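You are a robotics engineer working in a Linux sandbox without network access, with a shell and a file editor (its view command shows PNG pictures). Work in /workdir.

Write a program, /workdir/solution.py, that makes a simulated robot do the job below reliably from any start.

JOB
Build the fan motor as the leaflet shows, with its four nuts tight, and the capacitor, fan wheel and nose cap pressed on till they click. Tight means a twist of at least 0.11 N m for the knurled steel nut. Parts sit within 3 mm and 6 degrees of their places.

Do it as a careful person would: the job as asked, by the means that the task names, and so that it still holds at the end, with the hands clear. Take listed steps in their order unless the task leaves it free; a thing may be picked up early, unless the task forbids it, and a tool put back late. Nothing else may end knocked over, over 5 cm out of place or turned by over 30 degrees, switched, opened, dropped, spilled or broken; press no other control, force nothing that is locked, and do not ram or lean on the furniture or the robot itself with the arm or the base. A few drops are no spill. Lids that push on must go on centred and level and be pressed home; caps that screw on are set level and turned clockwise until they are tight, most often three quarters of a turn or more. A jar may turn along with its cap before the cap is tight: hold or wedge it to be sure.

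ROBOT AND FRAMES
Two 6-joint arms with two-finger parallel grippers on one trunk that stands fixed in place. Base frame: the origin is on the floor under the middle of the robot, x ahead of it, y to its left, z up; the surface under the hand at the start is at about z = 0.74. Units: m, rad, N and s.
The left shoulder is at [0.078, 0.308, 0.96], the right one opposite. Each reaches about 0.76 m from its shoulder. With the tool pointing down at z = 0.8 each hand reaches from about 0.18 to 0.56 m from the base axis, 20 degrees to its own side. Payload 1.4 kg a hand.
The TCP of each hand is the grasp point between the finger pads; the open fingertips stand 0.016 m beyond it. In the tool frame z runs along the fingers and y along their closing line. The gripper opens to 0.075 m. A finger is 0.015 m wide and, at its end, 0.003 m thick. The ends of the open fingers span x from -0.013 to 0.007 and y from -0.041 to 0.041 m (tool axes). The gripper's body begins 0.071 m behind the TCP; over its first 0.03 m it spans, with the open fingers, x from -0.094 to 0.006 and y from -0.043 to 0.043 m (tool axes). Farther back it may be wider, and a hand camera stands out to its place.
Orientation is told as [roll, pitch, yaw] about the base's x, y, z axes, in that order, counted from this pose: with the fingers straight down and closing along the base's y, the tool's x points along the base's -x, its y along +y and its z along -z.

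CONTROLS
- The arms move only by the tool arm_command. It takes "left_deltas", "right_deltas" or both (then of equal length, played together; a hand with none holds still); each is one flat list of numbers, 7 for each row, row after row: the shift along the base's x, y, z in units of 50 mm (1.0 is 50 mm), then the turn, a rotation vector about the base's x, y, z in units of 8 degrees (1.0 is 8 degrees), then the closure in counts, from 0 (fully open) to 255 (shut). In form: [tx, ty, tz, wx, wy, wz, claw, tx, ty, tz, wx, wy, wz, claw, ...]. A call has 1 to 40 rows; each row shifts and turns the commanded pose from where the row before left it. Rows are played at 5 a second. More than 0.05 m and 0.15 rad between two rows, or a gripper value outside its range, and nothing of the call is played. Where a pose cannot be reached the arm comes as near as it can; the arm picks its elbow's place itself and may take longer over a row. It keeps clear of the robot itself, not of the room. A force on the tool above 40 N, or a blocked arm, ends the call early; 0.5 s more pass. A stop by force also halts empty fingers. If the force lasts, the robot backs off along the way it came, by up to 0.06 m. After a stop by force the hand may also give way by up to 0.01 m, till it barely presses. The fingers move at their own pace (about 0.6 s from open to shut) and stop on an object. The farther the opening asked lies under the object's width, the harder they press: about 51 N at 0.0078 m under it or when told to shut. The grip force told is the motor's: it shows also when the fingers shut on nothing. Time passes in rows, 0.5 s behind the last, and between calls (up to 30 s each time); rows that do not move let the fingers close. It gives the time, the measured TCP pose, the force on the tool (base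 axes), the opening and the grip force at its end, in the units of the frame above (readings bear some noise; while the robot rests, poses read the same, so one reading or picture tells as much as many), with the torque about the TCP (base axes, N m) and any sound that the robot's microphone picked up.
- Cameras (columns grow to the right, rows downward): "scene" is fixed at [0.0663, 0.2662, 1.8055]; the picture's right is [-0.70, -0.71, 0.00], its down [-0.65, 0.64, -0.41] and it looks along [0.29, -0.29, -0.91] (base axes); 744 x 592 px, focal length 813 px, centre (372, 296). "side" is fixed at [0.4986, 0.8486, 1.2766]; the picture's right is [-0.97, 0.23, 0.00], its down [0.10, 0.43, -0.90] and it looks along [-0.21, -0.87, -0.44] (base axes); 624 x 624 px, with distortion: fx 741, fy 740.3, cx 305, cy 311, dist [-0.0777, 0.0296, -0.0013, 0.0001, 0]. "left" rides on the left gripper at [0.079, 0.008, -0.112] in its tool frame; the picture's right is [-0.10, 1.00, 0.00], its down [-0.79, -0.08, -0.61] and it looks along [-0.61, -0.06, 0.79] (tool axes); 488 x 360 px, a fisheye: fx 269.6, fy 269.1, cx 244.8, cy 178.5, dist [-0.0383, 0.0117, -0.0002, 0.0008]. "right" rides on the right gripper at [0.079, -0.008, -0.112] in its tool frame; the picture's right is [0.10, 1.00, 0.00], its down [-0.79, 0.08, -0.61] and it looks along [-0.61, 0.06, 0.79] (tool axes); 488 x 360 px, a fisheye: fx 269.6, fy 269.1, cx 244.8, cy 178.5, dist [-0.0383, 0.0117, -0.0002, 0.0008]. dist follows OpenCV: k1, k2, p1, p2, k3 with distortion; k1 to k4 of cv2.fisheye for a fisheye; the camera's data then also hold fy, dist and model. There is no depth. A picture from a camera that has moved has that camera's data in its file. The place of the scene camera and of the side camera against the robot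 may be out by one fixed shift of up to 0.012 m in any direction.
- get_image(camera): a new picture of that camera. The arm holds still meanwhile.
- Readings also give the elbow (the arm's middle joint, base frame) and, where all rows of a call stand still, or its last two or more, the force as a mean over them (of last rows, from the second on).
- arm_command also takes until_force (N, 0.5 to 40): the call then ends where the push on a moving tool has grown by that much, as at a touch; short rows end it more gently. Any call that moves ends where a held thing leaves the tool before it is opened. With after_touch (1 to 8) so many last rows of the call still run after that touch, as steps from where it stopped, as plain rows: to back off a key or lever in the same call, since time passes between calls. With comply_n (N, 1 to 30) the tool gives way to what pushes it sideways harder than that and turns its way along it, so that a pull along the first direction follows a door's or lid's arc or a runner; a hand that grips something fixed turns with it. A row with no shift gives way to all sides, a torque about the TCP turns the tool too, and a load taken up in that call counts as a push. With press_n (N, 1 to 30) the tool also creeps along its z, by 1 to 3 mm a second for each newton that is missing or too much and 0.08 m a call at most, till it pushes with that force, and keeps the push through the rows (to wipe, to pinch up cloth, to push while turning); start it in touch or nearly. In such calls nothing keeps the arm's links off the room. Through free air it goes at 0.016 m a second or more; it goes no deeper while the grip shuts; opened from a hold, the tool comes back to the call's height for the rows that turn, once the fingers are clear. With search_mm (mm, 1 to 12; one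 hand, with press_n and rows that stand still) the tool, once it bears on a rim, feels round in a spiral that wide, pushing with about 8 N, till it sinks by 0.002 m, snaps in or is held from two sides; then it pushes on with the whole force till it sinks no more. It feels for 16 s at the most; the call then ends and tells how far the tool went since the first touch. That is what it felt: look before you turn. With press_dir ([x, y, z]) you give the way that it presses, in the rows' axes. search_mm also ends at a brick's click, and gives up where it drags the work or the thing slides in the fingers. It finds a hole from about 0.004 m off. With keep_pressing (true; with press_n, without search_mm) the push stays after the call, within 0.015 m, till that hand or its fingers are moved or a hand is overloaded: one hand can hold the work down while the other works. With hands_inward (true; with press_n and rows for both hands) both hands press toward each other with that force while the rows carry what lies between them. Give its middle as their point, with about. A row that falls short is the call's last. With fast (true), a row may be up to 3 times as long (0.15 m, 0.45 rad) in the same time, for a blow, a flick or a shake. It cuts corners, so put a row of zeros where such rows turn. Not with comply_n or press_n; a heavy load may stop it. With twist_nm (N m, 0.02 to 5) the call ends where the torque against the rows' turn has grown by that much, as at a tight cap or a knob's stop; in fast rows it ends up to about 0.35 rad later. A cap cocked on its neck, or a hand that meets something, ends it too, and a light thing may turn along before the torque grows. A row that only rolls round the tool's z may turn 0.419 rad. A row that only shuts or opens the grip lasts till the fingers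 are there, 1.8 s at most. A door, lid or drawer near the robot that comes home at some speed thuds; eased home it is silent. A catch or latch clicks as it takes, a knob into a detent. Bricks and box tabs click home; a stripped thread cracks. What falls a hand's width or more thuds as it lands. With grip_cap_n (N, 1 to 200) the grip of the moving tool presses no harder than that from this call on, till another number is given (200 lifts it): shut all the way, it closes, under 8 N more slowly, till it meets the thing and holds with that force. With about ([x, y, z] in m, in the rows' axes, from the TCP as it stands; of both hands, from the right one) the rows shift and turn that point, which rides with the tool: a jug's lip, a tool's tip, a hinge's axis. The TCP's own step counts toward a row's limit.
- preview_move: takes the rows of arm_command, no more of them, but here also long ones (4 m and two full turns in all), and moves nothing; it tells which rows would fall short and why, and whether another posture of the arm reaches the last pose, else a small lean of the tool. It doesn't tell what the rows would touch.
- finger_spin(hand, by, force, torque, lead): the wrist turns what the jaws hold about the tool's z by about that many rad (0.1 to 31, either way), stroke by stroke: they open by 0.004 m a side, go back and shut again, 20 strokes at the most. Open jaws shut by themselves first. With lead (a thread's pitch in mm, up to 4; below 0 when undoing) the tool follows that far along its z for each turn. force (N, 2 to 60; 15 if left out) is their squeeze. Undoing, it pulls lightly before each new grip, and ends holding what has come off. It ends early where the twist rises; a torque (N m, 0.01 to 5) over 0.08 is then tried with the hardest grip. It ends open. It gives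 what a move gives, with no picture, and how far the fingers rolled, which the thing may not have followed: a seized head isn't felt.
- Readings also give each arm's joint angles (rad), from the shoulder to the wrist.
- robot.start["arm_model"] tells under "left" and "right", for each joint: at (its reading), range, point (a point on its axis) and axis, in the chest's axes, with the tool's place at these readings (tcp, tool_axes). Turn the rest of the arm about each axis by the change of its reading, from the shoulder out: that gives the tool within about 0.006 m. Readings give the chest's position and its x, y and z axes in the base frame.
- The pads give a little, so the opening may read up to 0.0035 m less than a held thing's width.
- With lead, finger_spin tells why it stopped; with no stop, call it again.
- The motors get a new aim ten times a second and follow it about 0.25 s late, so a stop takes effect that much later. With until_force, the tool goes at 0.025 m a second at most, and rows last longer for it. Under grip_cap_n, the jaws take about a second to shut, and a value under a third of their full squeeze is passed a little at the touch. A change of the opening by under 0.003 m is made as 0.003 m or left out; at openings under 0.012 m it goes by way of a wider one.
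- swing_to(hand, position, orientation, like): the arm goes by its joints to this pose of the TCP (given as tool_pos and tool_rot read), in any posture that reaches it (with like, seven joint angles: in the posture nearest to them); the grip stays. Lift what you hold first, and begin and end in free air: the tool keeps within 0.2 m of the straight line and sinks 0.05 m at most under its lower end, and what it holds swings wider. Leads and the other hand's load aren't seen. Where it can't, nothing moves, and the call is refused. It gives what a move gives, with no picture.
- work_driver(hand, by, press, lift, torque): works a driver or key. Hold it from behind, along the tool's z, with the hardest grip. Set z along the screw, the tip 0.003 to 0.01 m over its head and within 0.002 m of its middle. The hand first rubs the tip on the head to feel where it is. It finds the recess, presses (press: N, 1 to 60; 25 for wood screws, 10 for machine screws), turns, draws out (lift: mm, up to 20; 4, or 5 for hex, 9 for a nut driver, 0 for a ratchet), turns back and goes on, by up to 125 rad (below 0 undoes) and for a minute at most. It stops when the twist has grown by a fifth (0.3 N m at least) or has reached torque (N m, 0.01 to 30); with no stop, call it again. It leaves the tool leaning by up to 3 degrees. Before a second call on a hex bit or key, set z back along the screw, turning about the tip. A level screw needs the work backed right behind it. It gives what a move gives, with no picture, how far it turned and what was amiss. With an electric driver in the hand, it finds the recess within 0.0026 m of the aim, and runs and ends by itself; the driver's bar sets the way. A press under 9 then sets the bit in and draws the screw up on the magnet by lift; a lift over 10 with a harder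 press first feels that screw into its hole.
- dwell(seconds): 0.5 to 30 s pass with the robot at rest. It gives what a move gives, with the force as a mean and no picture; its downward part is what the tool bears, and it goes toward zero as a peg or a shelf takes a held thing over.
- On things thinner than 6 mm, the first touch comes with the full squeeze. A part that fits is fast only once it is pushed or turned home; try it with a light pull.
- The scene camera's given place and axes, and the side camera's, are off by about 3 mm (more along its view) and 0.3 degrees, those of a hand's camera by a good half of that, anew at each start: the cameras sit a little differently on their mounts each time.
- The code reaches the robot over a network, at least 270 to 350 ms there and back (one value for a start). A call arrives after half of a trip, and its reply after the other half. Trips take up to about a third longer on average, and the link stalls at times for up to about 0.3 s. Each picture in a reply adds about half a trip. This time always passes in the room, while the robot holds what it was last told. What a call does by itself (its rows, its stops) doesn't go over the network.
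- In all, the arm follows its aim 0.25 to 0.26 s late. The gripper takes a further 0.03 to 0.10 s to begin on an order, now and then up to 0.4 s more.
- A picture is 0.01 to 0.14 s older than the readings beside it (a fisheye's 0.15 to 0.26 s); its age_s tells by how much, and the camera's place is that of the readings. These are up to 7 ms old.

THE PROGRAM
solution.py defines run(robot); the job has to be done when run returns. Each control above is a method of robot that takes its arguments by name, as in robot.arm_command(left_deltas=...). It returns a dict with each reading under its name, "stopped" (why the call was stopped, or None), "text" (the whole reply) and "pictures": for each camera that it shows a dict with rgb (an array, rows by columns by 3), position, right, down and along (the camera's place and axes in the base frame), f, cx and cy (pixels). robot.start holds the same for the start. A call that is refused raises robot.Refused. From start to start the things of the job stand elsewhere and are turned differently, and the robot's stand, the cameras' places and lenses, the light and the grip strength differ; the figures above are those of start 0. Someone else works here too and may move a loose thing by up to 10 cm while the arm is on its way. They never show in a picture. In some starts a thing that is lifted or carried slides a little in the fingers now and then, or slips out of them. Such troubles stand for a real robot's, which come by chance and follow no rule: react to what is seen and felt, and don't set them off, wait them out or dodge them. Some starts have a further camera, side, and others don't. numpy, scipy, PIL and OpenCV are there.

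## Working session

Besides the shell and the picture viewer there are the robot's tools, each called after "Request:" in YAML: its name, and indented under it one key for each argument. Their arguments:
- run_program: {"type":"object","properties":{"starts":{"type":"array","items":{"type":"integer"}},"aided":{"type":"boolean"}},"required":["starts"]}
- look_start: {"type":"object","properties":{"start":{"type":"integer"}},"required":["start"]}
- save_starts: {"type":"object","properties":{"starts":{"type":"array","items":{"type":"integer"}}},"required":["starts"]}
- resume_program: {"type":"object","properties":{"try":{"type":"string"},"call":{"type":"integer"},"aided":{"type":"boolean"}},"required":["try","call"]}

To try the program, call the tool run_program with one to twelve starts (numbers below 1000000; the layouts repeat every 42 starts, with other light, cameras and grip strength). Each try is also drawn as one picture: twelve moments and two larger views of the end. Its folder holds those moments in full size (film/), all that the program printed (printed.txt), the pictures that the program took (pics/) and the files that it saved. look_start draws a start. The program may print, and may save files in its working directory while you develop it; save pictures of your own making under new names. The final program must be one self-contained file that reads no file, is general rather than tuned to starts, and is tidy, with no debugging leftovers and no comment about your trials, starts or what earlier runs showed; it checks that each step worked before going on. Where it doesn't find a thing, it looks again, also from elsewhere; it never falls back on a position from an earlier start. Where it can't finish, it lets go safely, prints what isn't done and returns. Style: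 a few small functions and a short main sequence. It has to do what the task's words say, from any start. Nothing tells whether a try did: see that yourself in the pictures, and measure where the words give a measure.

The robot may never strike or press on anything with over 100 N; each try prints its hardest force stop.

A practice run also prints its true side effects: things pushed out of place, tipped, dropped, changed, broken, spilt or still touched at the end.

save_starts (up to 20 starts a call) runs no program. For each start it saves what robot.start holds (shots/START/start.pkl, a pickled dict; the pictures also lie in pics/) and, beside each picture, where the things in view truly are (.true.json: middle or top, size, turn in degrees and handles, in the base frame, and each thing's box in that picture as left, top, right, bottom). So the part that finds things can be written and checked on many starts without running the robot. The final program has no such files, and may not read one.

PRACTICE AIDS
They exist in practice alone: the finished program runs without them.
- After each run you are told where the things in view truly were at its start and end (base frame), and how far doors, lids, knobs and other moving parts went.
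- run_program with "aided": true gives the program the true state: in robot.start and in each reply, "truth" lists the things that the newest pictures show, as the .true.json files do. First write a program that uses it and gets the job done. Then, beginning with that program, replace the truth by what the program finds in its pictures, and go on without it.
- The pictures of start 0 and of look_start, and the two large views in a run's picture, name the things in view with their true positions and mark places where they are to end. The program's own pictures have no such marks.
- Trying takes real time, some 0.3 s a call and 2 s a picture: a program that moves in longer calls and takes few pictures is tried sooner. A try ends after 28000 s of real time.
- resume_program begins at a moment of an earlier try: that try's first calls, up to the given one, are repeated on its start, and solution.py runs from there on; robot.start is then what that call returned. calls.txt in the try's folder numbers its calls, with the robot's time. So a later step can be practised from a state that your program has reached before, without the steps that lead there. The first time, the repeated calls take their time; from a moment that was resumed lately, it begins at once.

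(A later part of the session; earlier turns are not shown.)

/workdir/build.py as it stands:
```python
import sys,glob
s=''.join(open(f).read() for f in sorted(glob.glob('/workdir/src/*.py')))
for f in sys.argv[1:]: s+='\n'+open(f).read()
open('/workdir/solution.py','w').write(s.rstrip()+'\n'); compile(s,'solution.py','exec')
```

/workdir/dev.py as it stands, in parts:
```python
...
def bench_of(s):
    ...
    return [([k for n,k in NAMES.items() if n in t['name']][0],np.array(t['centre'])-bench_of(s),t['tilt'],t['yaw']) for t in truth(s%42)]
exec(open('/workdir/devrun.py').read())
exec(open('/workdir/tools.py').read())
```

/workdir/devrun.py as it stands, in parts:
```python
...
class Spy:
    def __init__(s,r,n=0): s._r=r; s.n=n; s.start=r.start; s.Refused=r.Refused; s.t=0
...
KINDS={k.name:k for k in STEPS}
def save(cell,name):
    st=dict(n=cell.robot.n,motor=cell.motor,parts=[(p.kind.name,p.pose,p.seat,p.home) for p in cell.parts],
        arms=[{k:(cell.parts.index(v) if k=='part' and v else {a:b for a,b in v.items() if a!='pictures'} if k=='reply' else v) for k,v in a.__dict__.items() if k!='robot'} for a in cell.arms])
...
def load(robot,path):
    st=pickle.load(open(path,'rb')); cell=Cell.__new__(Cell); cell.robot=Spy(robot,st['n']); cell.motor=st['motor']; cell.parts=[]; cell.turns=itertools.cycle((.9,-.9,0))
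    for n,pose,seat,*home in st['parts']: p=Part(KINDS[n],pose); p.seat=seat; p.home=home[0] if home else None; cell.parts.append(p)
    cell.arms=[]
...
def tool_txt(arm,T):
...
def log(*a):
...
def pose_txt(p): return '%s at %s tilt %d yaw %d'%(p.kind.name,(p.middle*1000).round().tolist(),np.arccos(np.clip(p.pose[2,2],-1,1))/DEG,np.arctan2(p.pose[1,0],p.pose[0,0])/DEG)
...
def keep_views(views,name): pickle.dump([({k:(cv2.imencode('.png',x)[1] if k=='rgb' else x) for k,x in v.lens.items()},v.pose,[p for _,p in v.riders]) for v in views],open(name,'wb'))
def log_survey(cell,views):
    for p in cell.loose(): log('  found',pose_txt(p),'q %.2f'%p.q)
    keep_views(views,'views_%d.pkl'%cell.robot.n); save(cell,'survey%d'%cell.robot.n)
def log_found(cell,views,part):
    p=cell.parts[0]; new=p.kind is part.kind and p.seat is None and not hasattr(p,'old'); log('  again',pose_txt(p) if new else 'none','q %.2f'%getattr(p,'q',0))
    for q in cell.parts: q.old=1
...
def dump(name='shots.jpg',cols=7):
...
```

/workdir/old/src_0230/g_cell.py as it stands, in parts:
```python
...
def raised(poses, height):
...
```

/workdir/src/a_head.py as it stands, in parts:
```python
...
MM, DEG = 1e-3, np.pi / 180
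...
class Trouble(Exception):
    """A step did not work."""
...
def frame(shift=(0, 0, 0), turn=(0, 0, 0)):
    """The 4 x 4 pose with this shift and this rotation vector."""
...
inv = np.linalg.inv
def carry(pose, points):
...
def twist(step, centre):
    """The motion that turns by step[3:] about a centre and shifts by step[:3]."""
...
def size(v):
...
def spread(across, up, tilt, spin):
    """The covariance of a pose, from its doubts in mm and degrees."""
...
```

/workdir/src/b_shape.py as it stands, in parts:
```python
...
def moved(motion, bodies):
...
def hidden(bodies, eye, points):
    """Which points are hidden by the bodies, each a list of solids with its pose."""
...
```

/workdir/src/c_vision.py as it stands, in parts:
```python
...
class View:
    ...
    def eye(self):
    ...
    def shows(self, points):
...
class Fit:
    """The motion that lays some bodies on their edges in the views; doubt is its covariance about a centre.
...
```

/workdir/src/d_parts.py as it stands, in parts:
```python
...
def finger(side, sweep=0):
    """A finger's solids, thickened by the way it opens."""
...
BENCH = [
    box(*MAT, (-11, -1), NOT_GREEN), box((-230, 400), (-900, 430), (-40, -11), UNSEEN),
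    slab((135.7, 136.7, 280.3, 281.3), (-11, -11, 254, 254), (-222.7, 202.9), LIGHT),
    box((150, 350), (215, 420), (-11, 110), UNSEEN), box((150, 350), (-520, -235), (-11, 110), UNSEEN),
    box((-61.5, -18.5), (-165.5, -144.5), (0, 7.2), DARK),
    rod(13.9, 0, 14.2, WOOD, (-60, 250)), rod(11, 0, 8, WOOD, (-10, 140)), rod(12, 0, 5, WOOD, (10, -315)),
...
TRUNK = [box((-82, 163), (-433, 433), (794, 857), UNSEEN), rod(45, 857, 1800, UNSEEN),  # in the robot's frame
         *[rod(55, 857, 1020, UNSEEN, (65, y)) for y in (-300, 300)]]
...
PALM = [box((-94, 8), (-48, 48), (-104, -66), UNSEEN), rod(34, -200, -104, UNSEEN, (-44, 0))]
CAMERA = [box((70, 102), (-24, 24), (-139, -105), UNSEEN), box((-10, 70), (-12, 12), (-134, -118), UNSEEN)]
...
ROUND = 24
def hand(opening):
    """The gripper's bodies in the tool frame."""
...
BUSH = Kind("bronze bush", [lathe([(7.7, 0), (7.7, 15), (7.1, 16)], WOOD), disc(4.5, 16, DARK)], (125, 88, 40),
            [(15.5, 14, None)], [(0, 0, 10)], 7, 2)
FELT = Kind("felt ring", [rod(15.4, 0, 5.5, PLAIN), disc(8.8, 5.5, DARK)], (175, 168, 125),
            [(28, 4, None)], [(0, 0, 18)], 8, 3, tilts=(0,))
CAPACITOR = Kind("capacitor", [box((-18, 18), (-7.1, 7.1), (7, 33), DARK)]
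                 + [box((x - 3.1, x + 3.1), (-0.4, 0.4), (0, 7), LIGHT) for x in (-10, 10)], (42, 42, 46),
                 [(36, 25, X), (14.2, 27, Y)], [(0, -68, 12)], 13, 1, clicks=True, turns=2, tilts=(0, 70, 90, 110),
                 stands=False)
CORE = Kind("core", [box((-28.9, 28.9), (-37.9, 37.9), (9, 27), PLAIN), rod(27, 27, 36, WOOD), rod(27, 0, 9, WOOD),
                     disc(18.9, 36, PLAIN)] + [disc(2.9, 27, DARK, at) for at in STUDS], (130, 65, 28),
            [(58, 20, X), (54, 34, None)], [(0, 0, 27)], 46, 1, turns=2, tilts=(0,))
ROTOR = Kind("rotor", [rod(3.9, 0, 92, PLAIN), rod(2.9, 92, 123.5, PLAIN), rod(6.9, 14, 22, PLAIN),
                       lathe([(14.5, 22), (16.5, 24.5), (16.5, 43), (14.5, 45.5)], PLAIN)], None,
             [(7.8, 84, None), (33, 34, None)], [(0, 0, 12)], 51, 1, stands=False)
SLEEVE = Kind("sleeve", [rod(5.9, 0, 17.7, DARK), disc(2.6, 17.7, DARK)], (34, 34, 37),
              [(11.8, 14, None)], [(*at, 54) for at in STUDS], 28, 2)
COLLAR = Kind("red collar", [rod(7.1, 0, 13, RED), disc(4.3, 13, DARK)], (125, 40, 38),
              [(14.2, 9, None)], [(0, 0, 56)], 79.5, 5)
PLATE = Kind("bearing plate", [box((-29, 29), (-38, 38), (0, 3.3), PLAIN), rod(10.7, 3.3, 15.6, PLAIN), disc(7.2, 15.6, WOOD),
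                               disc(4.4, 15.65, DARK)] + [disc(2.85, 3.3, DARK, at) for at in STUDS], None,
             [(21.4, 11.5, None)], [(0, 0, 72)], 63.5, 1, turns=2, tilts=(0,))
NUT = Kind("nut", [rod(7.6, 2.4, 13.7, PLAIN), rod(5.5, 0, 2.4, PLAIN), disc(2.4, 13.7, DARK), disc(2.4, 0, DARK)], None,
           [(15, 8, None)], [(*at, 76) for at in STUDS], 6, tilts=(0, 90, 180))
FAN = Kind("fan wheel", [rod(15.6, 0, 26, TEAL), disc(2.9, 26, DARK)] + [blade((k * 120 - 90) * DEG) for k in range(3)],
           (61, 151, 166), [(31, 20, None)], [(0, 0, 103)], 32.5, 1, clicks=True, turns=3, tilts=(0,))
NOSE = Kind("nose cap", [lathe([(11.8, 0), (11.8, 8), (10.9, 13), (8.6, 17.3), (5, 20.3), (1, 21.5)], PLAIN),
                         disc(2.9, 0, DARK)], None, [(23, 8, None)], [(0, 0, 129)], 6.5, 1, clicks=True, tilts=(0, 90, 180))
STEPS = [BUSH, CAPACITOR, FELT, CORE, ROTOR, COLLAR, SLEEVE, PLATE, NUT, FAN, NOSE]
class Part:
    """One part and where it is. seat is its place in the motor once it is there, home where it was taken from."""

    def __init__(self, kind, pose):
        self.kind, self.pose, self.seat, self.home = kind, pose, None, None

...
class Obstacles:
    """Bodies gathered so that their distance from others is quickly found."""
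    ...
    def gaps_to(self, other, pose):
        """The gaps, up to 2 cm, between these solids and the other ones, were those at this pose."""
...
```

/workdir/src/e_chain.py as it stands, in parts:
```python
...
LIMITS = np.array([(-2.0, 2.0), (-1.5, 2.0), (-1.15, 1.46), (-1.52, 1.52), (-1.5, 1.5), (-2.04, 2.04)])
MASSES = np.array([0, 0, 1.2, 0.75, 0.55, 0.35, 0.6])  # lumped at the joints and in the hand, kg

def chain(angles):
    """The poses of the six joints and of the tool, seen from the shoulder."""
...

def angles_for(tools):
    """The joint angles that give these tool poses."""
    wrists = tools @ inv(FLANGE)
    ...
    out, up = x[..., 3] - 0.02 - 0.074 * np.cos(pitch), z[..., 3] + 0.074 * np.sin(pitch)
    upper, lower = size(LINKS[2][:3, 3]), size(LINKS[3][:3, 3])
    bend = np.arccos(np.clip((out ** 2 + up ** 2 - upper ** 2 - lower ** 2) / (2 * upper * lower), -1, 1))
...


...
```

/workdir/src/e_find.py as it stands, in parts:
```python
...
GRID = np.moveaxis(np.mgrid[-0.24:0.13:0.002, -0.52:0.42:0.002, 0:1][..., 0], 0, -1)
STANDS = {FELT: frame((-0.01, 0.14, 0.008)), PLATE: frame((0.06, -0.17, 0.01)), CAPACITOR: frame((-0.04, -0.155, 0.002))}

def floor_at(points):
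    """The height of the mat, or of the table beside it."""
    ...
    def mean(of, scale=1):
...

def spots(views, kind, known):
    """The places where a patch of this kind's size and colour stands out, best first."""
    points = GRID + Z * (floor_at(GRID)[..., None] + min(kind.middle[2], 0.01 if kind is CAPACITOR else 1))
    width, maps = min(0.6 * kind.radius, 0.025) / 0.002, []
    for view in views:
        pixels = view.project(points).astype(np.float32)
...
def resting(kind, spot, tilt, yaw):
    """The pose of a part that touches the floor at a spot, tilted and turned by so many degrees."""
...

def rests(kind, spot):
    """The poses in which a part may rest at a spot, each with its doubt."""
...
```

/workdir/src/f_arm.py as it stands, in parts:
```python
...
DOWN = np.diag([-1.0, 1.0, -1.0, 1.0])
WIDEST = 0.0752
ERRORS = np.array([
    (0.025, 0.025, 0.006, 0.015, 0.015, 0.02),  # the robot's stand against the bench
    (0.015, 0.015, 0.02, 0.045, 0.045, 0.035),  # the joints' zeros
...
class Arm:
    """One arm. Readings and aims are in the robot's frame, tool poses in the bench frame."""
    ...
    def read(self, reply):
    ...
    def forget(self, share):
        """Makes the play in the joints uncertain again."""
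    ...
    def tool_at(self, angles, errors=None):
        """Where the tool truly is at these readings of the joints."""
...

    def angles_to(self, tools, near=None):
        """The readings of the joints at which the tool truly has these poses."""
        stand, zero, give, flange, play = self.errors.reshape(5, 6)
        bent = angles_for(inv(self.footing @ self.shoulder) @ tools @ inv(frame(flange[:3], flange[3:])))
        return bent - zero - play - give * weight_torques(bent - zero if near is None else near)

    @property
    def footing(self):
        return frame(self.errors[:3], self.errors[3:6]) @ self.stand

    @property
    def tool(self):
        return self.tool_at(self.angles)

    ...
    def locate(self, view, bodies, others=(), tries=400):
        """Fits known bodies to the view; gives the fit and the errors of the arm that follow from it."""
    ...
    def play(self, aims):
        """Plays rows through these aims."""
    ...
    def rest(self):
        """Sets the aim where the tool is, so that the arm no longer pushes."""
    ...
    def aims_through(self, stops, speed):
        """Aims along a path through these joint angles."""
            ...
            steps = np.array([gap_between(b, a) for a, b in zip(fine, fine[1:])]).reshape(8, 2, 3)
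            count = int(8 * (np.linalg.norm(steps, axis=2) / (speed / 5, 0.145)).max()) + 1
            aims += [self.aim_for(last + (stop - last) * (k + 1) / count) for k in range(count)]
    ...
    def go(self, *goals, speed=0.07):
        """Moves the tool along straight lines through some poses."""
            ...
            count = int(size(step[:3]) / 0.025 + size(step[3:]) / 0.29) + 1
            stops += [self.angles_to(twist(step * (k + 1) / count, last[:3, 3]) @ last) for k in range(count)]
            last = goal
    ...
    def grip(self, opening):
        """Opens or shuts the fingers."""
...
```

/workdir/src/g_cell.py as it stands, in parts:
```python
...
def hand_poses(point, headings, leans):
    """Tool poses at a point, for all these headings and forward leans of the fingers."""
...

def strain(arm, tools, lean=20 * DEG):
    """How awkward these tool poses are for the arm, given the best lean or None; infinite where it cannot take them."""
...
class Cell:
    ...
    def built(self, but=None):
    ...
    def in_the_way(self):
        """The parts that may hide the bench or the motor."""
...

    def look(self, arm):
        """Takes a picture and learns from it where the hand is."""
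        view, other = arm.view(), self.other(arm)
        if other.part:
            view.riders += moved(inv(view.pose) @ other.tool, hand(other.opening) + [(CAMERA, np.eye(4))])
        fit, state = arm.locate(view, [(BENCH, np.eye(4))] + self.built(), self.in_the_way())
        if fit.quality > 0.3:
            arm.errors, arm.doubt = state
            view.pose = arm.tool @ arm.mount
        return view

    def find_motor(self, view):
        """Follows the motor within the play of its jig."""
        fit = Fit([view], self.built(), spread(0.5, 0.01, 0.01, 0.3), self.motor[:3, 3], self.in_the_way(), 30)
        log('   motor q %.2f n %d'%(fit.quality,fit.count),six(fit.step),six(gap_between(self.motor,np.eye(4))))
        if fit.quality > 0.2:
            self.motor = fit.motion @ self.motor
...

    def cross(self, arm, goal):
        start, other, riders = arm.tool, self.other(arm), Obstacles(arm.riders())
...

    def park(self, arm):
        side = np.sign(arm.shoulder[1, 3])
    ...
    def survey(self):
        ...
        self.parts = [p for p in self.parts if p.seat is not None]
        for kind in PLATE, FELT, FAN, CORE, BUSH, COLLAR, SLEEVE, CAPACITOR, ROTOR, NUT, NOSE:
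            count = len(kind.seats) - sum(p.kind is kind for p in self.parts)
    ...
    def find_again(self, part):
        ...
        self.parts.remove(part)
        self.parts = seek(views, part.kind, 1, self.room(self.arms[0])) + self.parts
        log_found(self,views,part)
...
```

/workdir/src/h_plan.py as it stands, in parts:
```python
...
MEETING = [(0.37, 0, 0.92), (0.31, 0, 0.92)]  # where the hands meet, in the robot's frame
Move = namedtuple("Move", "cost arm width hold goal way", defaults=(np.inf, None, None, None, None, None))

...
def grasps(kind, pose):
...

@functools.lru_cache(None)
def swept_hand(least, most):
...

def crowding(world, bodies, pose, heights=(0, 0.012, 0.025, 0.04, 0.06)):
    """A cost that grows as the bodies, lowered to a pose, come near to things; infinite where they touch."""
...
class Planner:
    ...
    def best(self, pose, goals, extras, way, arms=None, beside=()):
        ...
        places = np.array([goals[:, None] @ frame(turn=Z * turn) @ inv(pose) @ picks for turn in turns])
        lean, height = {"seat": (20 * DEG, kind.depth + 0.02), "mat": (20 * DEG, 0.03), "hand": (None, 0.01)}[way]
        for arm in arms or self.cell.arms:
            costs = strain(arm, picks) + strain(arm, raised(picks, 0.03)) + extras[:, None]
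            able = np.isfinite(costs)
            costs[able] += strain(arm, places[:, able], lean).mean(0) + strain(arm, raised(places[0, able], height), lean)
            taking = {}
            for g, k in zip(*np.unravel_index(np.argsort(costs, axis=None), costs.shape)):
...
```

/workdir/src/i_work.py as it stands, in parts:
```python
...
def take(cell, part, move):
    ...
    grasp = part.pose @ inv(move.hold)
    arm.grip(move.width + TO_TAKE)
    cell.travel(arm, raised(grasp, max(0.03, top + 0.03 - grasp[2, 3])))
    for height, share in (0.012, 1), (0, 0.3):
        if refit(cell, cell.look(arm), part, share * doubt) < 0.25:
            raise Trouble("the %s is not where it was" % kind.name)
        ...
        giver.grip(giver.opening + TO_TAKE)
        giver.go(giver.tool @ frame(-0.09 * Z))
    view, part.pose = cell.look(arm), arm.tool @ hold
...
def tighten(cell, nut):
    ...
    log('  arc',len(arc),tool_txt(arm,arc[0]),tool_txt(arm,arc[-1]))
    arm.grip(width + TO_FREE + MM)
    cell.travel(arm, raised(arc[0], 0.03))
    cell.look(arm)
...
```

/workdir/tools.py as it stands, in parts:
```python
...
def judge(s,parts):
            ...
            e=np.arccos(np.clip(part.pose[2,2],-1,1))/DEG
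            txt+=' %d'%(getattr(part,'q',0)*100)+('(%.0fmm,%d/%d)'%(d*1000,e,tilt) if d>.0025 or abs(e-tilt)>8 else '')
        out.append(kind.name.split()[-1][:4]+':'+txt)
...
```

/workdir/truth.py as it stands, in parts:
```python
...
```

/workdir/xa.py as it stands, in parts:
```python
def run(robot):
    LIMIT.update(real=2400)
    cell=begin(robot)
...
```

```bash
cd /workdir && python3 - <<'E'
s=open('src/e_find.py').read()
s=s.replace('''def spots(views, kind, known):
    """The places where a patch of this kind's size and colour stands out, best first."""
    points = GRID + Z * (floor_at(GRID)[..., None] + min(kind.middle[2], 0.01 if kind is CAPACITOR else 1))
    width, maps = min(0.6 * kind.radius, 0.025) / 0.002, []
''','''def spots(views, kind, tilt, known):
    """The places where a patch of this kind's size and colour stands out, best first."""
    points = GRID + Z * (floor_at(GRID)[..., None] + carry(resting(kind, 0 * Z, tilt, 0), kind.middle))
    width, maps = 0.6 * kind.radius / 0.002, []
''')
a=s.index('def rests(')
s=s[:a]+'''def rests(kind, spot, lying):
    """The poses in which a part may stand or lie at a spot, each with its doubt."""
    reach = 2.5 + 0.1 * kind.radius / MM
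    loose = kind in (FELT, PLATE, FAN, CAPACITOR)
    lean = 12 if kind is CAPACITOR else 3 if loose else 0.5
    floors = set(floor_at(spot + 0.4 * kind.radius * np.array([X, -X, Y, -Y])))
    turns = 1 if lying else kind.turns
    for tilt, floor in itertools.product(kind.tilts, floors):
        for yaw in np.arange(0, 359 / turns, 45 if lying else 30) if lying == bool(tilt % 180) else []:
            pose = resting(kind, np.array([*spot[:2], floor]), tilt, yaw)
            yield pose, spread(reach, 4 if loose else 0.5, lean, 20 if turns < ROUND else 0.1)


def match(views, kind, guesses, known):
    """A part of this kind in the pose that fits best, from these guesses."""
    best = Part(kind, None)
    for pose, doubt in guesses:
        middle = carry(pose, kind.middle)
        near = [v for v in views if v.shows(middle) and not hidden(v.hand, v.eye, middle[None])[0]]
        fit = Fit(sorted(near, key=lambda v: size(v.eye - middle))[:4], [(kind.solids, pose)], doubt, middle, known, 100)
        best = max(best, Part(kind, fit.motion @ pose, fit.quality * fit.count / (fit.count + 10)), key=lambda p: p.quality)
    return best


def identify(views, kind, spot, known):
    """The part of this kind that fits best at a spot."""
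    found = [match(views, kind, rests(kind, spot, False), known)]
    if found[0].quality < SURE + 0.05:
        found.append(match(views, kind, rests(kind, spot, True), known))
    best = max(found, key=lambda part: part.quality)
    if 0.2 < best.quality < SURE + 0.05 and size((best.middle - spot)[:2]) > 2 * MM:
        found += [match(views, kind, rests(kind, best.middle, lying), known) for lying in (False, True)]
    return max(found, key=lambda part: part.quality)


def seek(views, kind, count, known, hard):
    """Up to so many parts of a kind that the views show beside the known bodies; with hard, faint ones too."""
    if kind in STANDS:
        part = match(views, kind, [(STANDS[kind], spread(2, 1, 2, 5))], known)
        if part.quality > (0.33 if hard else 0.4):
            return [part]
    found = []
    for spot in spots(views, kind, kind.tilts[hard % len(kind.tilts)], known)[:count + (7 if hard else 3)]:
        if sum(p.quality > SURE for p in found) < count and all(size((spot - p.middle)[:2]) > 2 * kind.radius for p in found):
            part = identify(views, kind, spot, known)
            if part.quality > (0.3 if hard else SURE):
                found.append(part)
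    return sorted(found, key=lambda part: -part.quality)[:count]


def seek_all(views, wanted, known):
    """The parts of the wanted kinds: first those that are plain to see, then the rest."""
    found = []
    for hard, kind in itertools.product((False, True), (PLATE, FELT, FAN, CORE, BUSH, COLLAR, CAPACITOR, SLEEVE, NUT, ROTOR, NOSE)):
        if count := wanted.count(kind) - sum(part.kind is kind for part in found):
            found += seek(views, kind, count, known + [part.body for part in found], hard)
    return found


'''
s=s.replace('''STANDS = {''','''SURE = 0.45  # the quality of a fit from which a part counts as found
STANDS = {''')
open('src/e_find.py','w').write(s)
s=open('src/d_parts.py').read()
s=s.replace("tilts=(0, 70, 90, 110)","tilts=(90, 70, 110)")
s=s.replace('''    def __init__(self, kind, pose):
        self.kind, self.pose, self.seat, self.home = kind, pose, None, None''','''    def __init__(self, kind, pose, quality=0.0):
        self.kind, self.pose, self.quality, self.seat, self.home = kind, pose, quality, None, None''')
open('src/d_parts.py','w').write(s)
s=open('src/g_cell.py').read()
a=s.index('        for kind in PLATE, FELT, FAN'); b=s.index('        log_survey')
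s=s[:a]+'''        wanted = [kind for kind in STEPS for _ in kind.seats[sum(p.kind is kind for p in self.parts):]]
        self.parts += seek_all(views, wanted, self.room(self.arms[0]))
'''+s[b:]
s=s.replace("seek(views, part.kind, 1, self.room(self.arms[0]))","seek_all(views, [part.kind], self.room(self.arms[0]))")
open('src/g_cell.py','w').write(s)
s=open('devrun.py').read()
s=s.replace("'q %.2f'%p.q)","'q %.2f'%p.quality)").replace("getattr(p,'q',0)","p.quality").replace("p=Part(KINDS[n],pose);","p=Part(KINDS[n],pose,home[1] if len(home)>1 else .5);").replace("p.seat,p.home)","p.seat,p.home,p.quality)")
open('devrun.py','w').write(s)
s=open('tools.py').read()
s=s.replace("getattr(part,'q',0)","part.quality").replace("if d>.0025 or abs(e-tilt)>8","if d>(.015 if kind is FAN else .0025) or abs(e-tilt)>8")
open('tools.py','w').write(s)
E
cat > t17.py <<'E'
exec(open('dev.py').read())
for run,s in (CASES[int(sys.argv[1])::2] if len(sys.argv)==2 else [c for c in CASES if str(c[1]) in sys.argv[2:]]):
    vs,known=case(run,s); t=time.time(); P=seek_all(vs,[k for k in STEPS for _ in k.seats],known)
    pickle.dump([(p.kind.name,p.pose) for p in P],open(f'v/found{s}.pkl','wb'))
    print(s,judge(s,P),'| t',round(time.time()-t),flush=True)
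E
(python3 t17.py 0 > o1.txt 2>&1 &); python3 t17.py 1 > o2.txt 2>&1; sleep 25; cat o1.txt o2.txt | sed -E 's/(bush|ring|core|coll|plat|whee|roto): [5-7][0-9] //g'
```

```text
0 capa: 60 slee: 66 63 59 54 nut: 62 58 57 53 cap: 46 | t 21
2 capa: 67 slee: 69 65 62 47 nut: 61 60 59 56 cap: 53 | t 20
4 capa: 40 slee: 60 59 58 57 plat: 47 nut: 53 50 42 38 cap: 41 | t 47
8 capa: 67 slee: 67 62 61 59 nut: 63 62 56 53 cap: 45 | t 18
10 capa: 45 slee: 62 58 57 50 plat: 46 nut: 56 55 49 42 cap: 38 | t 43
12 capa: 52 slee: 70 70 68 57 nut: 60 53 47 38(92mm,90/0) whee: 46 cap: 46 | t 47
30 capa: 47 slee: 67 67 66 64 plat: 49 nut: 51 38(72mm,90/0) 37 34 cap: 43 | t 42
48 capa: 47 slee: 60 57 52 52 nut: 55 53 51 44 cap: 41 | t 45
57 capa: 43 slee: 65 64 61 61 plat: 47 nut: 62 61 59 51 cap: 42 | t 24
60 capa: 52(6mm,54/127) roto:- slee: 62 54 51 49 nut: 66 64 51 36(18mm,90/0) whee: 43 cap: 46 | t 84
67 capa: 46 slee: 67 64 64 62 nut: 58 53 53 33(42mm,90/0) cap: 39 | t 42
1 capa: 66 slee:- 65 63 50 nut: 66 62 54 54 cap: 48 | t 28
3 capa: 69 slee: 65 63 55 55 nut: 59 55 52 51 cap: 53 | t 22
5 capa: 58 slee: 54 54 51 50 nut: 55 55 52 51 cap: 52(0mm,90/0) | t 17
9 capa: 65 slee: 66 63 59 52 nut: 58 54 53 47 cap: 49 | t 18
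11 capa: 59 slee: 54 53 53 37 nut: 58 58 52 46 cap: 41 | t 44
13 capa: 61 slee: 55 54 53 51 nut: 64 60 56 45 cap: 40 | t 32
45 capa: 66 slee: 63 61 58 57 nut: 58 56 54 49 cap: 48 | t 20
49 capa: 47 roto: 43 slee: 57 53 51 43 nut: 60 57 57 36(113mm,90/0) whee: 49 cap: 46 | t 69
58 capa: 48(5mm,67/116) roto: 47 slee: 62 51 48 46 plat: 49 nut: 60 57 53 51 cap: 57 | t 19
61 capa: 70 slee: 65 64 61 61 nut: 60 54 48 44 whee: 49 cap: 41 | t 48
70 capa: 51 roto: 43 slee: 62 54 52 51 nut: 63 62 55 51 cap: 44 | t 53
78 capa: 55 roto: 44 slee: 54 51 49 44(5mm,90/0) plat: 48 nut: 53 50(1mm,0/180) 44 39(3mm,179/180) cap: 51 | t 74
```

```bash
cd /workdir && python3 - <<'E'
s=open('src/e_chain.py').read()
s=s.replace('''def angles_for(tools):
    """The joint angles that give these tool poses."""''','''def angles_for(tools, reach=1.0):
    """The joint angles that give these tool poses; where the arm would stretch past a reach, drawn in level."""''')
s=s.replace('''    upper, lower = size''','''    out = np.minimum(out, np.sqrt(np.maximum(reach ** 2 - up ** 2, 0)))
    upper, lower = size''')
s=s.replace('''MASSES =''','''FULL_REACH, EASY_REACH = 0.512, 0.503  # from the shoulder to the wrist
MASSES =''')
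open('src/e_chain.py','w').write(s)
s=open('src/f_arm.py').read()
s=s.replace("def angles_to(self, tools, near=None):","def angles_to(self, tools, near=None, reach=1.0):")
s=s.replace("@ inv(frame(flange[:3], flange[3:])))","@ inv(frame(flange[:3], flange[3:])), reach)")
s=s.replace("[self.angles_to(twist(step * (k + 1) / count, last[:3, 3]) @ last) for k in range(count)]","[self.angles_to(twist(step * (k + 1) / count, last[:3, 3]) @ last, reach=FULL_REACH) for k in range(count)]")
s=s.replace("count = int(8 * (np.linalg.norm(steps, axis=2) / (speed / 5, 0.145)).max()) + 1","count = int(max(8 * (np.linalg.norm(steps, axis=2) / (speed / 5, 0.145)).max(), abs(stop - last)[2] / 0.09)) + 1")
open('src/f_arm.py','w').write(s)
s=open('src/g_cell.py').read()
a=s.index('    def look(self, arm):'); b=s.index('    def find_motor')
s=s[:a]+'''    def look(self, arm):
        """Takes a picture and learns from it where the hand is."""
        other = self.other(arm)
        for _ in range(2):
            view = arm.view()
            if other.part:
                view.riders += moved(inv(view.pose) @ other.tool, hand(other.opening) + [(CAMERA, np.eye(4))])
            fit, state = arm.locate(view, [(BENCH, np.eye(4))] + self.built(), self.in_the_way())
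            if fit.quality > 0.24:
                arm.errors, arm.doubt = state
                view.pose = arm.tool @ arm.mount
                break
            arm.forget(1)
        return view

'''+s[b:]
a=s.index('    def cross(self'); b=s.index('    def park')
s=s[:a]+'''    def around(self, arm):
        """All that a hand may run into."""
        other = self.other(arm)
        return Obstacles(self.room(arm) + moved(other.tool, other.riders()))

    def cross(self, arm, goal):
        start, world, riders = arm.tool, self.around(arm), Obstacles(arm.riders())
        ends = [world.gaps_to(riders, pose).min() for pose in (start, goal)]
        wanted = min(0.015, min(ends) - MM)
        level = max(start[2, 3], goal[2, 3])
        if size(goal[:2, 3] - start[:2, 3]) > 0.06:
            tallest = max([0.04] + [carry(p.pose, p.kind.corners)[:, 2].max() for p in self.loose()])
            level = max(level, tallest + 0.025 + start[2, 3] - carry(start, riders.points)[:, 2].min())
        best = (-np.inf, None)
        for top in *(level + np.arange(0, 0.2, 0.03)), -1:
            up, down = ([arm.angles_to(raised(pose, h), reach=EASY_REACH) for h in steps_to(top - pose[2, 3], 0.04)]
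                        for pose in (start, goal))
            stops = np.clip([*up, *down[::-1], arm.angles_to(goal, reach=FULL_REACH)], LIMITS[:, 0] + 0.02, LIMITS[:, 1] - 0.02)
            way = np.vstack([np.linspace(a, b, 2 + int(size(b - a) / 0.06))[1:] for a, b in zip([arm.angles, *stops], stops)])
            best = max(best, (min(world.gaps_to(riders, arm.tool_at(q)).min() for q in way), stops), key=lambda b: b[0])
            if best[0] >= wanted:
                break
        log('   cross ends',np.round(np.array(ends)*1000,1),'way %.1f top %.3f'%(best[0]*1000,top))
        if best[0] < min(wanted, -MM) or ends[1] < -MM:
            raise Trouble("there is no free way")
        aims = arm.aims_through(best[1], 0.14)
        arm.play(aims + aims[-1:])

    def open_clear(self, arm, opening):
        """Opens the fingers, after lifting them to where they have room."""
        if opening > arm.opening:
            world, fingers = self.around(arm), swept_hand(arm.opening, opening)
            height = next((h for h in np.arange(0, 0.15, 0.01) if world.gaps_to(fingers, raised(arm.tool, h)).min() > 0.006), 0)
            if height:
                arm.go(raised(arm.tool, height))
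        arm.grip(opening)

'''+s[b:]
s=s.replace('''def strain(arm''','''def steps_to(length, longest):
    """Equal steps from above zero to a length."""
    return np.linspace(0, length, 2 + int(length / longest))[1:] if length > MM else []


def strain(arm''',1)
open('src/g_cell.py','w').write(s)
s=open('src/h_plan.py').read()
a=s.index('@functools.lru_cache(None)'); b=s.index('def crowding')
sw=s[a:b]; s=s[:a]+s[b:]
s=s.replace('''        lean, height = {"seat": (20 * DEG, kind.depth + 0.02), "mat": (20 * DEG, 0.03), "hand": (None, 0.01)}[way]
''','''        lean = None if way == "hand" else 20 * DEG
        after = places[0] @ BACK_OFF if way == "hand" else raised(places[0], 0.03 if way == "mat" else kind.depth + 0.02)
''')
s=s.replace('''            able = np.isfinite(costs)
            costs[able] += strain(arm, places[:, able], lean).mean(0) + strain(arm, raised(places[0, able], height), lean)
''','''            if way == "hand":
                costs[places[0, ..., 1, 2] * np.sign(arm.shoulder[1, 3]) > 0.1] = np.inf  # the wrist keeps to its own side
            able = np.isfinite(costs)
            costs[able] += strain(arm, places[:, able], lean).mean(0) + strain(arm, after[able], lean)
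''')
s=s.replace('''Move = namedtuple''','''BACK_OFF = frame(-0.07 * Z)  # how a hand draws back from the other
Move = namedtuple''')
open('src/h_plan.py','w').write(s)
s=open('src/d_parts.py').read()
s=s.rstrip()+'\n\n\n'+sw.replace('lru_cache(None)','lru_cache(32)')
open('src/d_parts.py','w').write(s)
s=open('src/i_work.py').read()
s=s.replace('''    arm.grip(move.width + TO_TAKE)
    cell.travel''','''    cell.open_clear(arm, move.width + TO_TAKE)
    cell.travel''')
s=s.replace('''    arm.grip(width + TO_FREE + MM)
    cell.travel''','''    cell.open_clear(arm, width + TO_FREE + MM)
    cell.travel''')
s=s.replace("giver.go(giver.tool @ frame(-0.09 * Z))","giver.go(giver.tool @ BACK_OFF)")
s=s.replace('''    for height, share in (0.012, 1), (0, 0.3):
        if refit(cell, cell.look(arm), part, share * doubt) < 0.25:''','''    for height, share, least in (0.012, 1, 0.3), (0, 0.3, 0.2):
        if refit(cell, cell.look(arm), part, share * doubt) < least:''')
open('src/i_work.py','w').write(s)
E
cat > t32.py <<'E'
exec(open('dev.py').read())
for s in (49,58):
    c=fake(s); part=[p for p in c.loose() if p.kind is CAPACITOR][0]; a=c.arms[1]
    print(pose_txt(part), 'robot frame',carry(inv(a.footing),part.middle), 'beam',carry(a.footing,np.array([.163,0,.857])))
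    picks,widths=grasps(CAPACITOR,part.pose)
    for T,w in zip(picks,widths):
        t=tool_txt(a,T)
        if ' lean -1' in t and abs(int(t.split()[2]))<90:
            H=[('f%d'%k,[x],frame(Y*sd*(w-MM)/2)) for sd in (-1,1) for k,x in enumerate(finger(sd,6.5))]+[('p%d'%k,[x],np.eye(4)) for k,x in enumerate(PALM+CAMERA)]
            print(t.split(' q')[0],[(n,j,round(g*1000,1)) for n,x,p in H for j,tr in enumerate(TRUNK) for g in [Obstacles([([tr],a.footing)]).gaps_to(Obstacles([(x,p)]),T).min()] if g<.008])
E
python3 t32.py
```

```text
capacitor at [-194.0, 5.0, 7.0] tilt 91 yaw -106 robot frame [ 0.17728476 -0.10200661  0.76018497] beam [-0.20983379  0.10645185  0.10393537]
right head -16 lean -15 [('f2', 0, np.float64(0.3)), ('f3', 0, np.float64(0.6)), ('f4', 0, np.float64(2.7)), ('f5', 0, np.float64(4.3)), ('p0', 0, np.float64(7.0))]
right head -16 lean -10 [('f2', 0, np.float64(-2.1)), ('f3', 0, np.float64(-2.2)), ('f4', 0, np.float64(-1.4)), ('f5', 0, np.float64(-0.7)), ('p0', 0, np.float64(0.7))]
capacitor at [-207.0, 129.0, 2.0] tilt 67 yaw 91 robot frame [0.16326398 0.07205181 0.75499143] beam [-0.20990639  0.05645281  0.10363397]
right head 1 lean -15 [('f2', 0, np.float64(6.2)), ('f3', 0, np.float64(7.2)), ('f2', 0, np.float64(4.7)), ('f3', 0, np.float64(5.2))]
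right head 1 lean -10 [('f2', 0, np.float64(4.1)), ('f3', 0, np.float64(4.2)), ('f4', 0, np.float64(7.1)), ('f2', 0, np.float64(2.6)), ('f3', 0, np.float64(2.6)), ('f4', 0, np.float64(5.5)), ('f5', 0, np.float64(7.5))]
```

```bash
cd /workdir && cat > t36.py <<'E'
exec(open('dev.py').read())
for s in (0,1,2,3,4,5,8,9,10,11,12,13):
    c=load(R,first(f'runs/031_start{s}/ck_survey*.pkl')); B=bench_of(s)
    print(s,[((carry(a.footing,np.array([.163,y,.857]))+B-(.163,y,.857))*1000).round().astype(int).tolist() for a,y in zip(c.arms,(.1,-.1))],[(a.errors[3:6]/DEG).round(1).tolist() for a in c.arms],[(a.errors[6:12]/DEG).round(1).tolist() for a in c.arms])
E
python3 t36.py
```

```text
0 [[14, -4, -7], [17, -4, -4]] [[0.1, -1.0, -0.9], [0.3, -1.2, -0.3]] [[0.3, -0.1, 0.1, 3.6, 1.5, 0.6], [-0.1, 0.2, 0.3, 2.8, 1.8, 0.9]]
1 [[3, 3, -3], [-2, 1, -1]] [[0.1, -0.7, 0.0], [0.2, -0.8, 0.1]] [[-0.4, -0.2, -0.2, 0.5, 0.6, -3.8], [-0.2, 0.3, -0.3, -0.4, -0.6, 0.8]]
2 [[-3, -6, -2], [11, 3, 1]] [[-0.1, -0.3, -0.8], [0.4, -1.0, 0.2]] [[-0.4, -0.6, -0.3, -0.1, 4.1, -1.7], [-0.1, -0.0, 0.7, 1.5, -1.9, 1.2]]
3 [[11, 1, -5], [12, 2, -6]] [[-0.0, -0.8, 0.4], [0.3, -0.9, -0.1]] [[-0.5, -0.1, -0.4, 2.4, 0.3, -0.6], [-0.0, -0.7, 0.0, 2.1, 0.5, -1.4]]
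4 [[6, 2, -5], [20, -1, -6]] [[0.1, -0.7, -0.1], [0.2, -0.6, -0.1]] [[0.3, -0.1, -0.4, 1.8, -0.8, -2.6], [-0.5, 0.3, -0.8, 5.2, 0.9, 0.3]]
5 [[-5, -1, -2], [-1, 0, -1]] [[-0.1, -0.6, -0.4], [0.2, -1.7, 0.1]] [[0.0, 0.1, -0.6, -0.8, 1.0, -0.8], [-0.2, 0.3, -0.1, -0.7, 0.4, 0.3]]
8 [[17, -4, -7], [21, 0, -5]] [[0.1, -1.0, -1.0], [0.2, -1.3, -0.1]] [[0.6, -0.0, -0.2, 4.8, 1.4, 0.3], [0.1, 0.3, -0.1, 4.5, 0.2, -0.6]]
9 [[17, -5, -8], [5, 3, -5]] [[0.3, -1.0, -0.1], [0.3, -1.3, 0.0]] [[0.6, -0.1, -0.4, 4.3, -0.8, 4.4], [0.0, -0.1, -0.2, 1.0, -0.8, -0.3]]
10 [[-3, 5, -4], [9, -4, -4]] [[0.3, -1.0, 0.7], [0.1, -1.0, -0.4]] [[0.1, 0.1, -0.6, -1.3, -2.8, -0.9], [-0.2, -0.1, -0.1, 1.5, 1.8, 2.4]]
11 [[-12, 0, -6], [-8, -1, -6]] [[0.0, -1.2, -0.2], [0.1, -1.2, -0.0]] [[0.3, 0.1, -1.0, -2.0, -1.0, 1.9], [-0.2, 0.4, -1.4, -1.0, 0.7, -0.3]]
12 [[-1, 2, -3], [9, -2, -3]] [[0.1, -1.0, -0.2], [-0.1, -0.8, -0.5]] [[-0.2, 0.1, -0.7, 0.2, 0.7, -3.3], [0.1, -0.1, 0.1, 1.4, 0.1, 2.1]]
13 [[-2, 1, -6], [-27, 4, -7]] [[0.3, -1.3, 0.2], [0.9, -1.0, 0.4]] [[-0.4, -0.1, -0.7, -0.6, 0.0, 0.7], [0.0, -0.4, -2.1, -4.3, -2.5, 0.7]]
```

```bash
cd /workdir && cat > t36.py <<'E'
exec(open('dev.py').read())
C=[(load(R,first(f'runs/031_start{s}/ck_survey*.pkl')),bench_of(s)) for s in (0,1,2,3,4,5,8,9,10,11,12,13)]
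for x,y,z,lean in ((.3,.3,.96,0),(.4,.3,.8,0),(.4,.2,.8,0),(.4,.15,.8,0),(.4,.2,.8,.3),(.4,.0,.8,0),(.45,.2,.9,0)):
    E=[]
    for c,B in C:
        e=[]
        for a in c.arms:
            T=hand_poses((x,y*np.sign(a.shoulder[1,3]),z),[0],[lean])[0]; q=angles_for(inv(a.shoulder)@T)
            e.append((a.tool_at(q)[:3,3]+B-T[:3,3])*1000)
        E.append(e)
    E=np.array(E); print(x,y,z,lean,E.mean(0).round(1).tolist(),E.std(0).round(1).tolist(),E.mean(1).std(0).round(1))
E
python3 t36.py
```

```text
0.3 0.3 0.96 0 [[-0.1, -0.4, -0.1], [-0.5, 0.8, -0.9]] [[0.6, 1.2, 0.6], [0.6, 1.0, 0.6]] [0.5 0.5 0.5]
0.4 0.3 0.8 0 [[2.4, -0.4, 0.1], [1.7, 1.3, -0.7]] [[0.8, 0.4, 0.6], [1.6, 1.0, 0.6]] [1.1 0.6 0.5]
0.4 0.2 0.8 0 [[2.3, 0.1, -0.3], [1.9, 0.2, -0.5]] [[0.4, 2.5, 0.5], [1.2, 4.0, 0.4]] [0.7 1.8 0.4]
0.4 0.15 0.8 0 [[2.3, 0.4, -0.5], [2.1, -0.3, -0.5]] [[0.6, 3.6, 0.5], [0.9, 5.6, 0.4]] [0.5 2.5 0.4]
0.4 0.2 0.8 0.3 [[2.0, 0.3, -0.8], [1.6, -0.1, -1.3]] [[0.7, 3.0, 2.7], [1.7, 4.7, 3.6]] [1.1 2.1 2.8]
0.4 0.0 0.8 0 [[1.9, 1.3, -1.8], [2.5, -1.9, -1.4]] [[2.3, 6.0, 0.9], [2.4, 8.9, 1.2]] [1.9 3.9 0.8]
0.45 0.2 0.9 0 [[0.4, -0.1, 0.2], [0.3, -0.2, -0.2]] [[0.5, 2.2, 0.6], [0.8, 3.3, 0.5]] [0.5 1.5 0.4]
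```

```bash
cd /workdir && python3 - <<'E'
s=open('src/f_arm.py').read()
s=s.replace('''    @property
    def tool(self):''','''    @property
    def base(self):
        """The robot's frame, found by way of the posture in which the readings are true."""
        return frame((self.tool_at(AT_EASE) - self.shoulder @ chain(AT_EASE)[6])[:3, 3])

    @property
    def tool(self):''',1)
s=s.replace("WIDEST = 0.0752\n","WIDEST = 0.0752\nAT_EASE = angles_for(frame(0.24 * X) @ DOWN)\n")
open('src/f_arm.py','w').write(s)
for f in ('g_cell','h_plan'):
    s=open(f'src/{f}.py').read().replace('.footing','.base'); open(f'src/{f}.py','w').write(s)
s=open('tools.py').read().replace('.footing','.base'); open('tools.py','w').write(s)
E
sed -n '/===== 03/,$p' runs/031_start8/log.txt | cut -c1-200 | head -24; sed -n '/===== 02/,/===== 03/p' runs/031_start8/log.txt | grep MOVE | cut -c1-200; grep -A45 "===== 03" runs/031_start1/log.txt | grep -E "MOVE|gap|hold" | cut -c1-200
```

```text
===== 03core
MOVE seat 5.9 core at [45.0, 250.0, 18.0] tilt 0 yaw 0 left head -89 lean 35 q [-0.2, 0.9, -0.2, 0.7, -0.6, 1.3] -> left head -89 lean 35 q [-0.7, 1.1, -0.7, 0.7, -0.5, 0.8] 
   cross ends [ 6.6 20. ] way 8.1 top 0.248
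   cross ends [20.   9.7] way 9.7 top 0.246
   look q 0.47 n 628 [0.1, 0.3, -0.9, -0.2, -0.1, -0.0]
  refit core q 0.71 n 330 [0.3, -0.1, 0.1, -0.1, -0.0, -0.1]
   look q 0.45 n 602 [0.9, 0.5, 0.3, -0.1, -0.1, 0.1]
  refit core q 0.68 n 323 [0.0, -0.3, 0.1, 0.1, 0.0, 0.1]
  gap 57.7 force 52.5
   look q 0.48 n 535 [0.1, 0.3, -0.3, -0.1, 0.2, 0.0]
  refit core q 0.62 n 324 [-0.0, 0.8, 0.2, 0.1, 0.1, 0.2]
  hold off plan [0.2, -0.0, -0.8, -0.0, 0.3, -0.2]
   look q 0.47 n 507 [0.9, -0.6, 1.9, -0.2, -0.3, -0.1]
  watch firm 0.64 n 325 [0.0, 0.0, 0.0, 0.0, -0.0, -0.0] slid 0.64 [0.0, 0.1, 0.0, 0.1, -0.0, -0.1]
   cross ends [20.   7.6] way 7.6 top 0.230
TROUBLE the left arm stopped in row 23 (left hand): the force on the tool passed its limit at 40 N (the readings are from after the stop); the commanded pose is now the measured one call 166
CHECKPOINT trouble166 call 166 t 399.9 real 949 cpu 145
TROUBLE the left arm stopped in row 8 (left hand): the force on the tool passed its limit at 40 N (the readings are from after the stop); the commanded pose is now the measured one call 169
CHECKPOINT trouble169 call 169 t 404.5 real 954 cpu 145
FAILED Traceback (most recent call last):
  File "solution.py", line 1376, in install
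    clear_hands(cell)
    ~~~~~~~~~~~^^^^^^
  File "solution.py", line 1352, in clear_hands
MOVE seat 11.8 felt ring at [-10.0, 140.0, 10.0] tilt 0 yaw 0 right head 135 lean -25 q [0.9, 1.3, -0.9, 1.1, -0.4, -1.4] -> right head 135 lean -24 q [0.7, 0.8, -0.0, 0.6, -0.4, -1.7] 
MOVE seat 2.1 core at [35.0, 223.0, 18.0] tilt 0 yaw -15 right head 74 lean 20 q [0.8, 1.2, -0.8, 0.9, 0.2, -0.5] -> right head 90 lean 19 q [0.5, 0.5, 0.3, 0.6, 0.3, -1.1] 
MOVE seat 2.6 core at [41.0, 243.0, 17.0] tilt 0 yaw 174 left head -95 lean 20 q [-0.4, 0.7, 0.2, 0.6, -0.3, 1.3] -> left head -89 lean 19 q [-0.9, 1.0, -0.6, 0.9, -0.2, 0.7] 
  gap 57.8 force 58.3
  hold off plan [-0.0, -0.0, -0.1, -0.0, -0.0, 0.1]
```

View /workdir/runs/031_start8/s_03core.jpg

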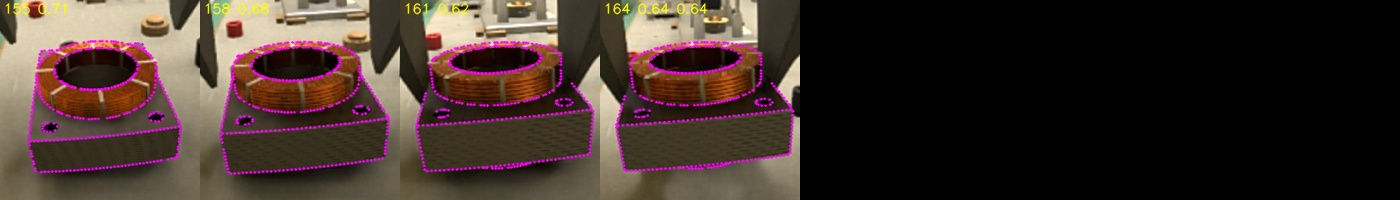

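```bash
cd /workdir && ls runs/031_start8/film | tr '\n' ' '; python3 - <<'E'
exec(open('dev.py').read())
for n in (166,169):
    c=load(R,f'runs/031_start8/ck_trouble{n}.pkl'); a=c.arms[0]
    print(a.angles.round(2),(a.tool[:3,3]*1000).round(),a.reply['left_joint angles'],a.reply['left_force'],a.reply['left_elbow'])
    print(c.arms[1].angles.round(2),(c.arms[1].tool[:3,3]*1000).round())
E
sed -n '163,170p' runs/031_start8/calls.txt
```

```text
00_0s.png 01_25s.png 02_47s.png 03_61s.png 04_111s.png 05_136s.png 06_176s.png 07_208s.png 08_251s.png 09_285s.png 10_351s.png 11_405s.png [-0.69  1.18 -1.07  1.24 -0.46  0.78] [-40.  48.  95.] [0.688, 1.185, 0.0, 0.499, 1.246, 1.11, -0.778] [2.3, -1.9, -3.6] [0.2649, 0.1321, 1.059]
[-0.58 -0.05  0.19  1.19  0.   -0.08] [-204. -332.  248.]
[-0.69  1.27 -1.08  1.23 -0.43  0.78] [-41.  55.  51.] [0.688, 1.278, 0.0, 0.487, 1.23, 1.138, -0.784] [1.8, -2.0, 1.5] [0.271, 0.1269, 1.036]
[-0.58 -0.05  0.19  1.19  0.   -0.08] [-204. -332.  248.]
163 391.6 s arm_command
164 391.9 s get_image
165 398.8 s arm_command
166 399.9 s swing_to
167 401.0 s swing_to
168 403.4 s arm_command
169 404.5 s swing_to
```

```bash
cd /workdir && python3 - <<'E'
s=open('src/g_cell.py').read()
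a=s.index('    def cross(self'); b=s.index('    def open_clear')
s=s[:a]+'''    def cross(self, arm, goal):
        start, world, riders = arm.tool, self.around(arm), Obstacles(arm.riders())
        ends = np.array([start, goal])
        end_gaps = np.array([world.gaps_to(riders, pose).min() for pose in ends])
        level = max(start[2, 3], goal[2, 3])
        if size(goal[:2, 3] - start[:2, 3]) > 0.06:
            tallest = max([0.04] + [carry(p.pose, p.kind.corners)[:, 2].max() for p in self.loose()])
            level = max(level, tallest + 0.025 + start[2, 3] - carry(start, riders.points)[:, 2].min())
        ways = []
        for top in *(level + np.arange(0, 0.2, 0.03)), -1:
            up, down = ([arm.angles_to(raised(pose, h), reach=EASY_REACH) for h in steps_to(top - pose[2, 3], 0.04)] for pose in ends)
            stops = np.clip([*up, *down[::-1], arm.angles_to(goal, reach=FULL_REACH)], LIMITS[:, 0] + 0.02, LIMITS[:, 1] - 0.02)
            tools = np.array([arm.tool_at(q) for a, b in zip([arm.angles, *stops], stops)
                              for q in np.linspace(a, b, 2 + int(size(b - a) / 0.06))[1:]])
            gaps = np.array([world.gaps_to(riders, tool).min() for tool in tools])
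            needs = np.minimum(0.018, (end_gaps - 2 * MM + 0.4 * cdist(tools[:, :2, 3], ends[:, :2, 3])).min(1))
            ways.append((gaps.min() > min(0, end_gaps[0] - MM), (gaps - needs).min(), stops))
            if ways[-1][0] and ways[-1][1] > 0:
                break
        free, margin, stops = max(ways, key=lambda way: way[:2])
        log('   cross ends',np.round(end_gaps*1000,1),'margin %.1f top %.3f'%(margin*1000,top))
        if not free or end_gaps[1] < -MM:
            raise Trouble("there is no free way")
        aims = arm.aims_through(stops, 0.14 if margin > 0 else 0.07)
        arm.play(aims + aims[-1:])

'''+s[b:]
open('src/g_cell.py','w').write(s)
E
timeout 500 python3 t30.py "[0,1,49,58]" capac 2>&1 | sed -E 's/ q \[[^]]*\]//g' | cut -c1-200; sed -i 's/real=2400/real=2700/' xa.py; python3 build.py devdraw.py devrun.py xa.py
```

```text
=== layout 0 0 [ 0.439 -0.01   0.751]
 0.6s MOVE hand 11.8 capacitor at [-177.0, 12.0, 7.0] tilt 90 yaw 172 left head -97 lean 15 -> left head 75 lean -75 capacitor at [-65.0, 10.0, 148.0] tilt 2 yaw -14
      MOVE seat 2.6 capacitor at [-65.0, 10.0, 148.0] tilt 2 yaw -14 right head -15 lean 20 -> right head 0 lean 17 
=== layout 1 1 [ 0.389 -0.11   0.751]
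12.0s MOVE mat 17.2 capacitor at [-6.0, -169.0, 7.0] tilt 83 yaw -99 right head -9 lean 15 -> right head 0 lean 21 capacitor at [70.0, 120.0, 7.0] tilt 90 yaw -90
 0.6s MOVE hand 7.7 capacitor at [70.0, 120.0, 7.0] tilt 90 yaw -90 left head 0 lean 25 -> left head 75 lean -65 capacitor at [-15.0, 110.0, 150.0] tilt 2 yaw -14
      MOVE seat 3.1 capacitor at [-15.0, 110.0, 150.0] tilt 2 yaw -14 right head -15 lean 20 -> right head 0 lean 17 
=== layout 49 7 [ 0.389 -0.11   0.751]
13.7s MOVE mat 18.6 capacitor at [-194.0, 5.0, 7.0] tilt 91 yaw -106 left head -16 lean -15 -> left head -45 lean -16 capacitor at [-90.0, 160.0, 7.0] tilt 90 yaw -135
 0.9s MOVE hand 8.8 capacitor at [-90.0, 160.0, 7.0] tilt 90 yaw -135 left head -45 lean 20 -> left head 60 lean -70 capacitor at [-76.0, 109.0, 150.0] tilt 2 yaw -29
      MOVE seat 3.2 capacitor at [-76.0, 109.0, 150.0] tilt 2 yaw -29 right head -29 lean 20 -> right head 0 lean 17 
=== layout 58 16 [ 0.389 -0.06   0.751]
13.1s MOVE mat 29.6 capacitor at [-207.0, 129.0, 2.0] tilt 67 yaw 91 left head 1 lean -10 -> left head 90 lean -32 capacitor at [10.0, 280.0, 7.0] tilt 90 yaw 180
12.0s MOVE hand 16.3 capacitor at [10.0, 280.0, 7.0] tilt 90 yaw 180 left head -90 lean 9 -> left head 75 lean -81 capacitor at [-13.0, 60.0, 151.0] tilt 26 yaw -14
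      MOVE seat 6.2 capacitor at [-13.0, 60.0, 151.0] tilt 26 yaw -14 right head -15 lean 40 -> right head 0 lean 13 
```

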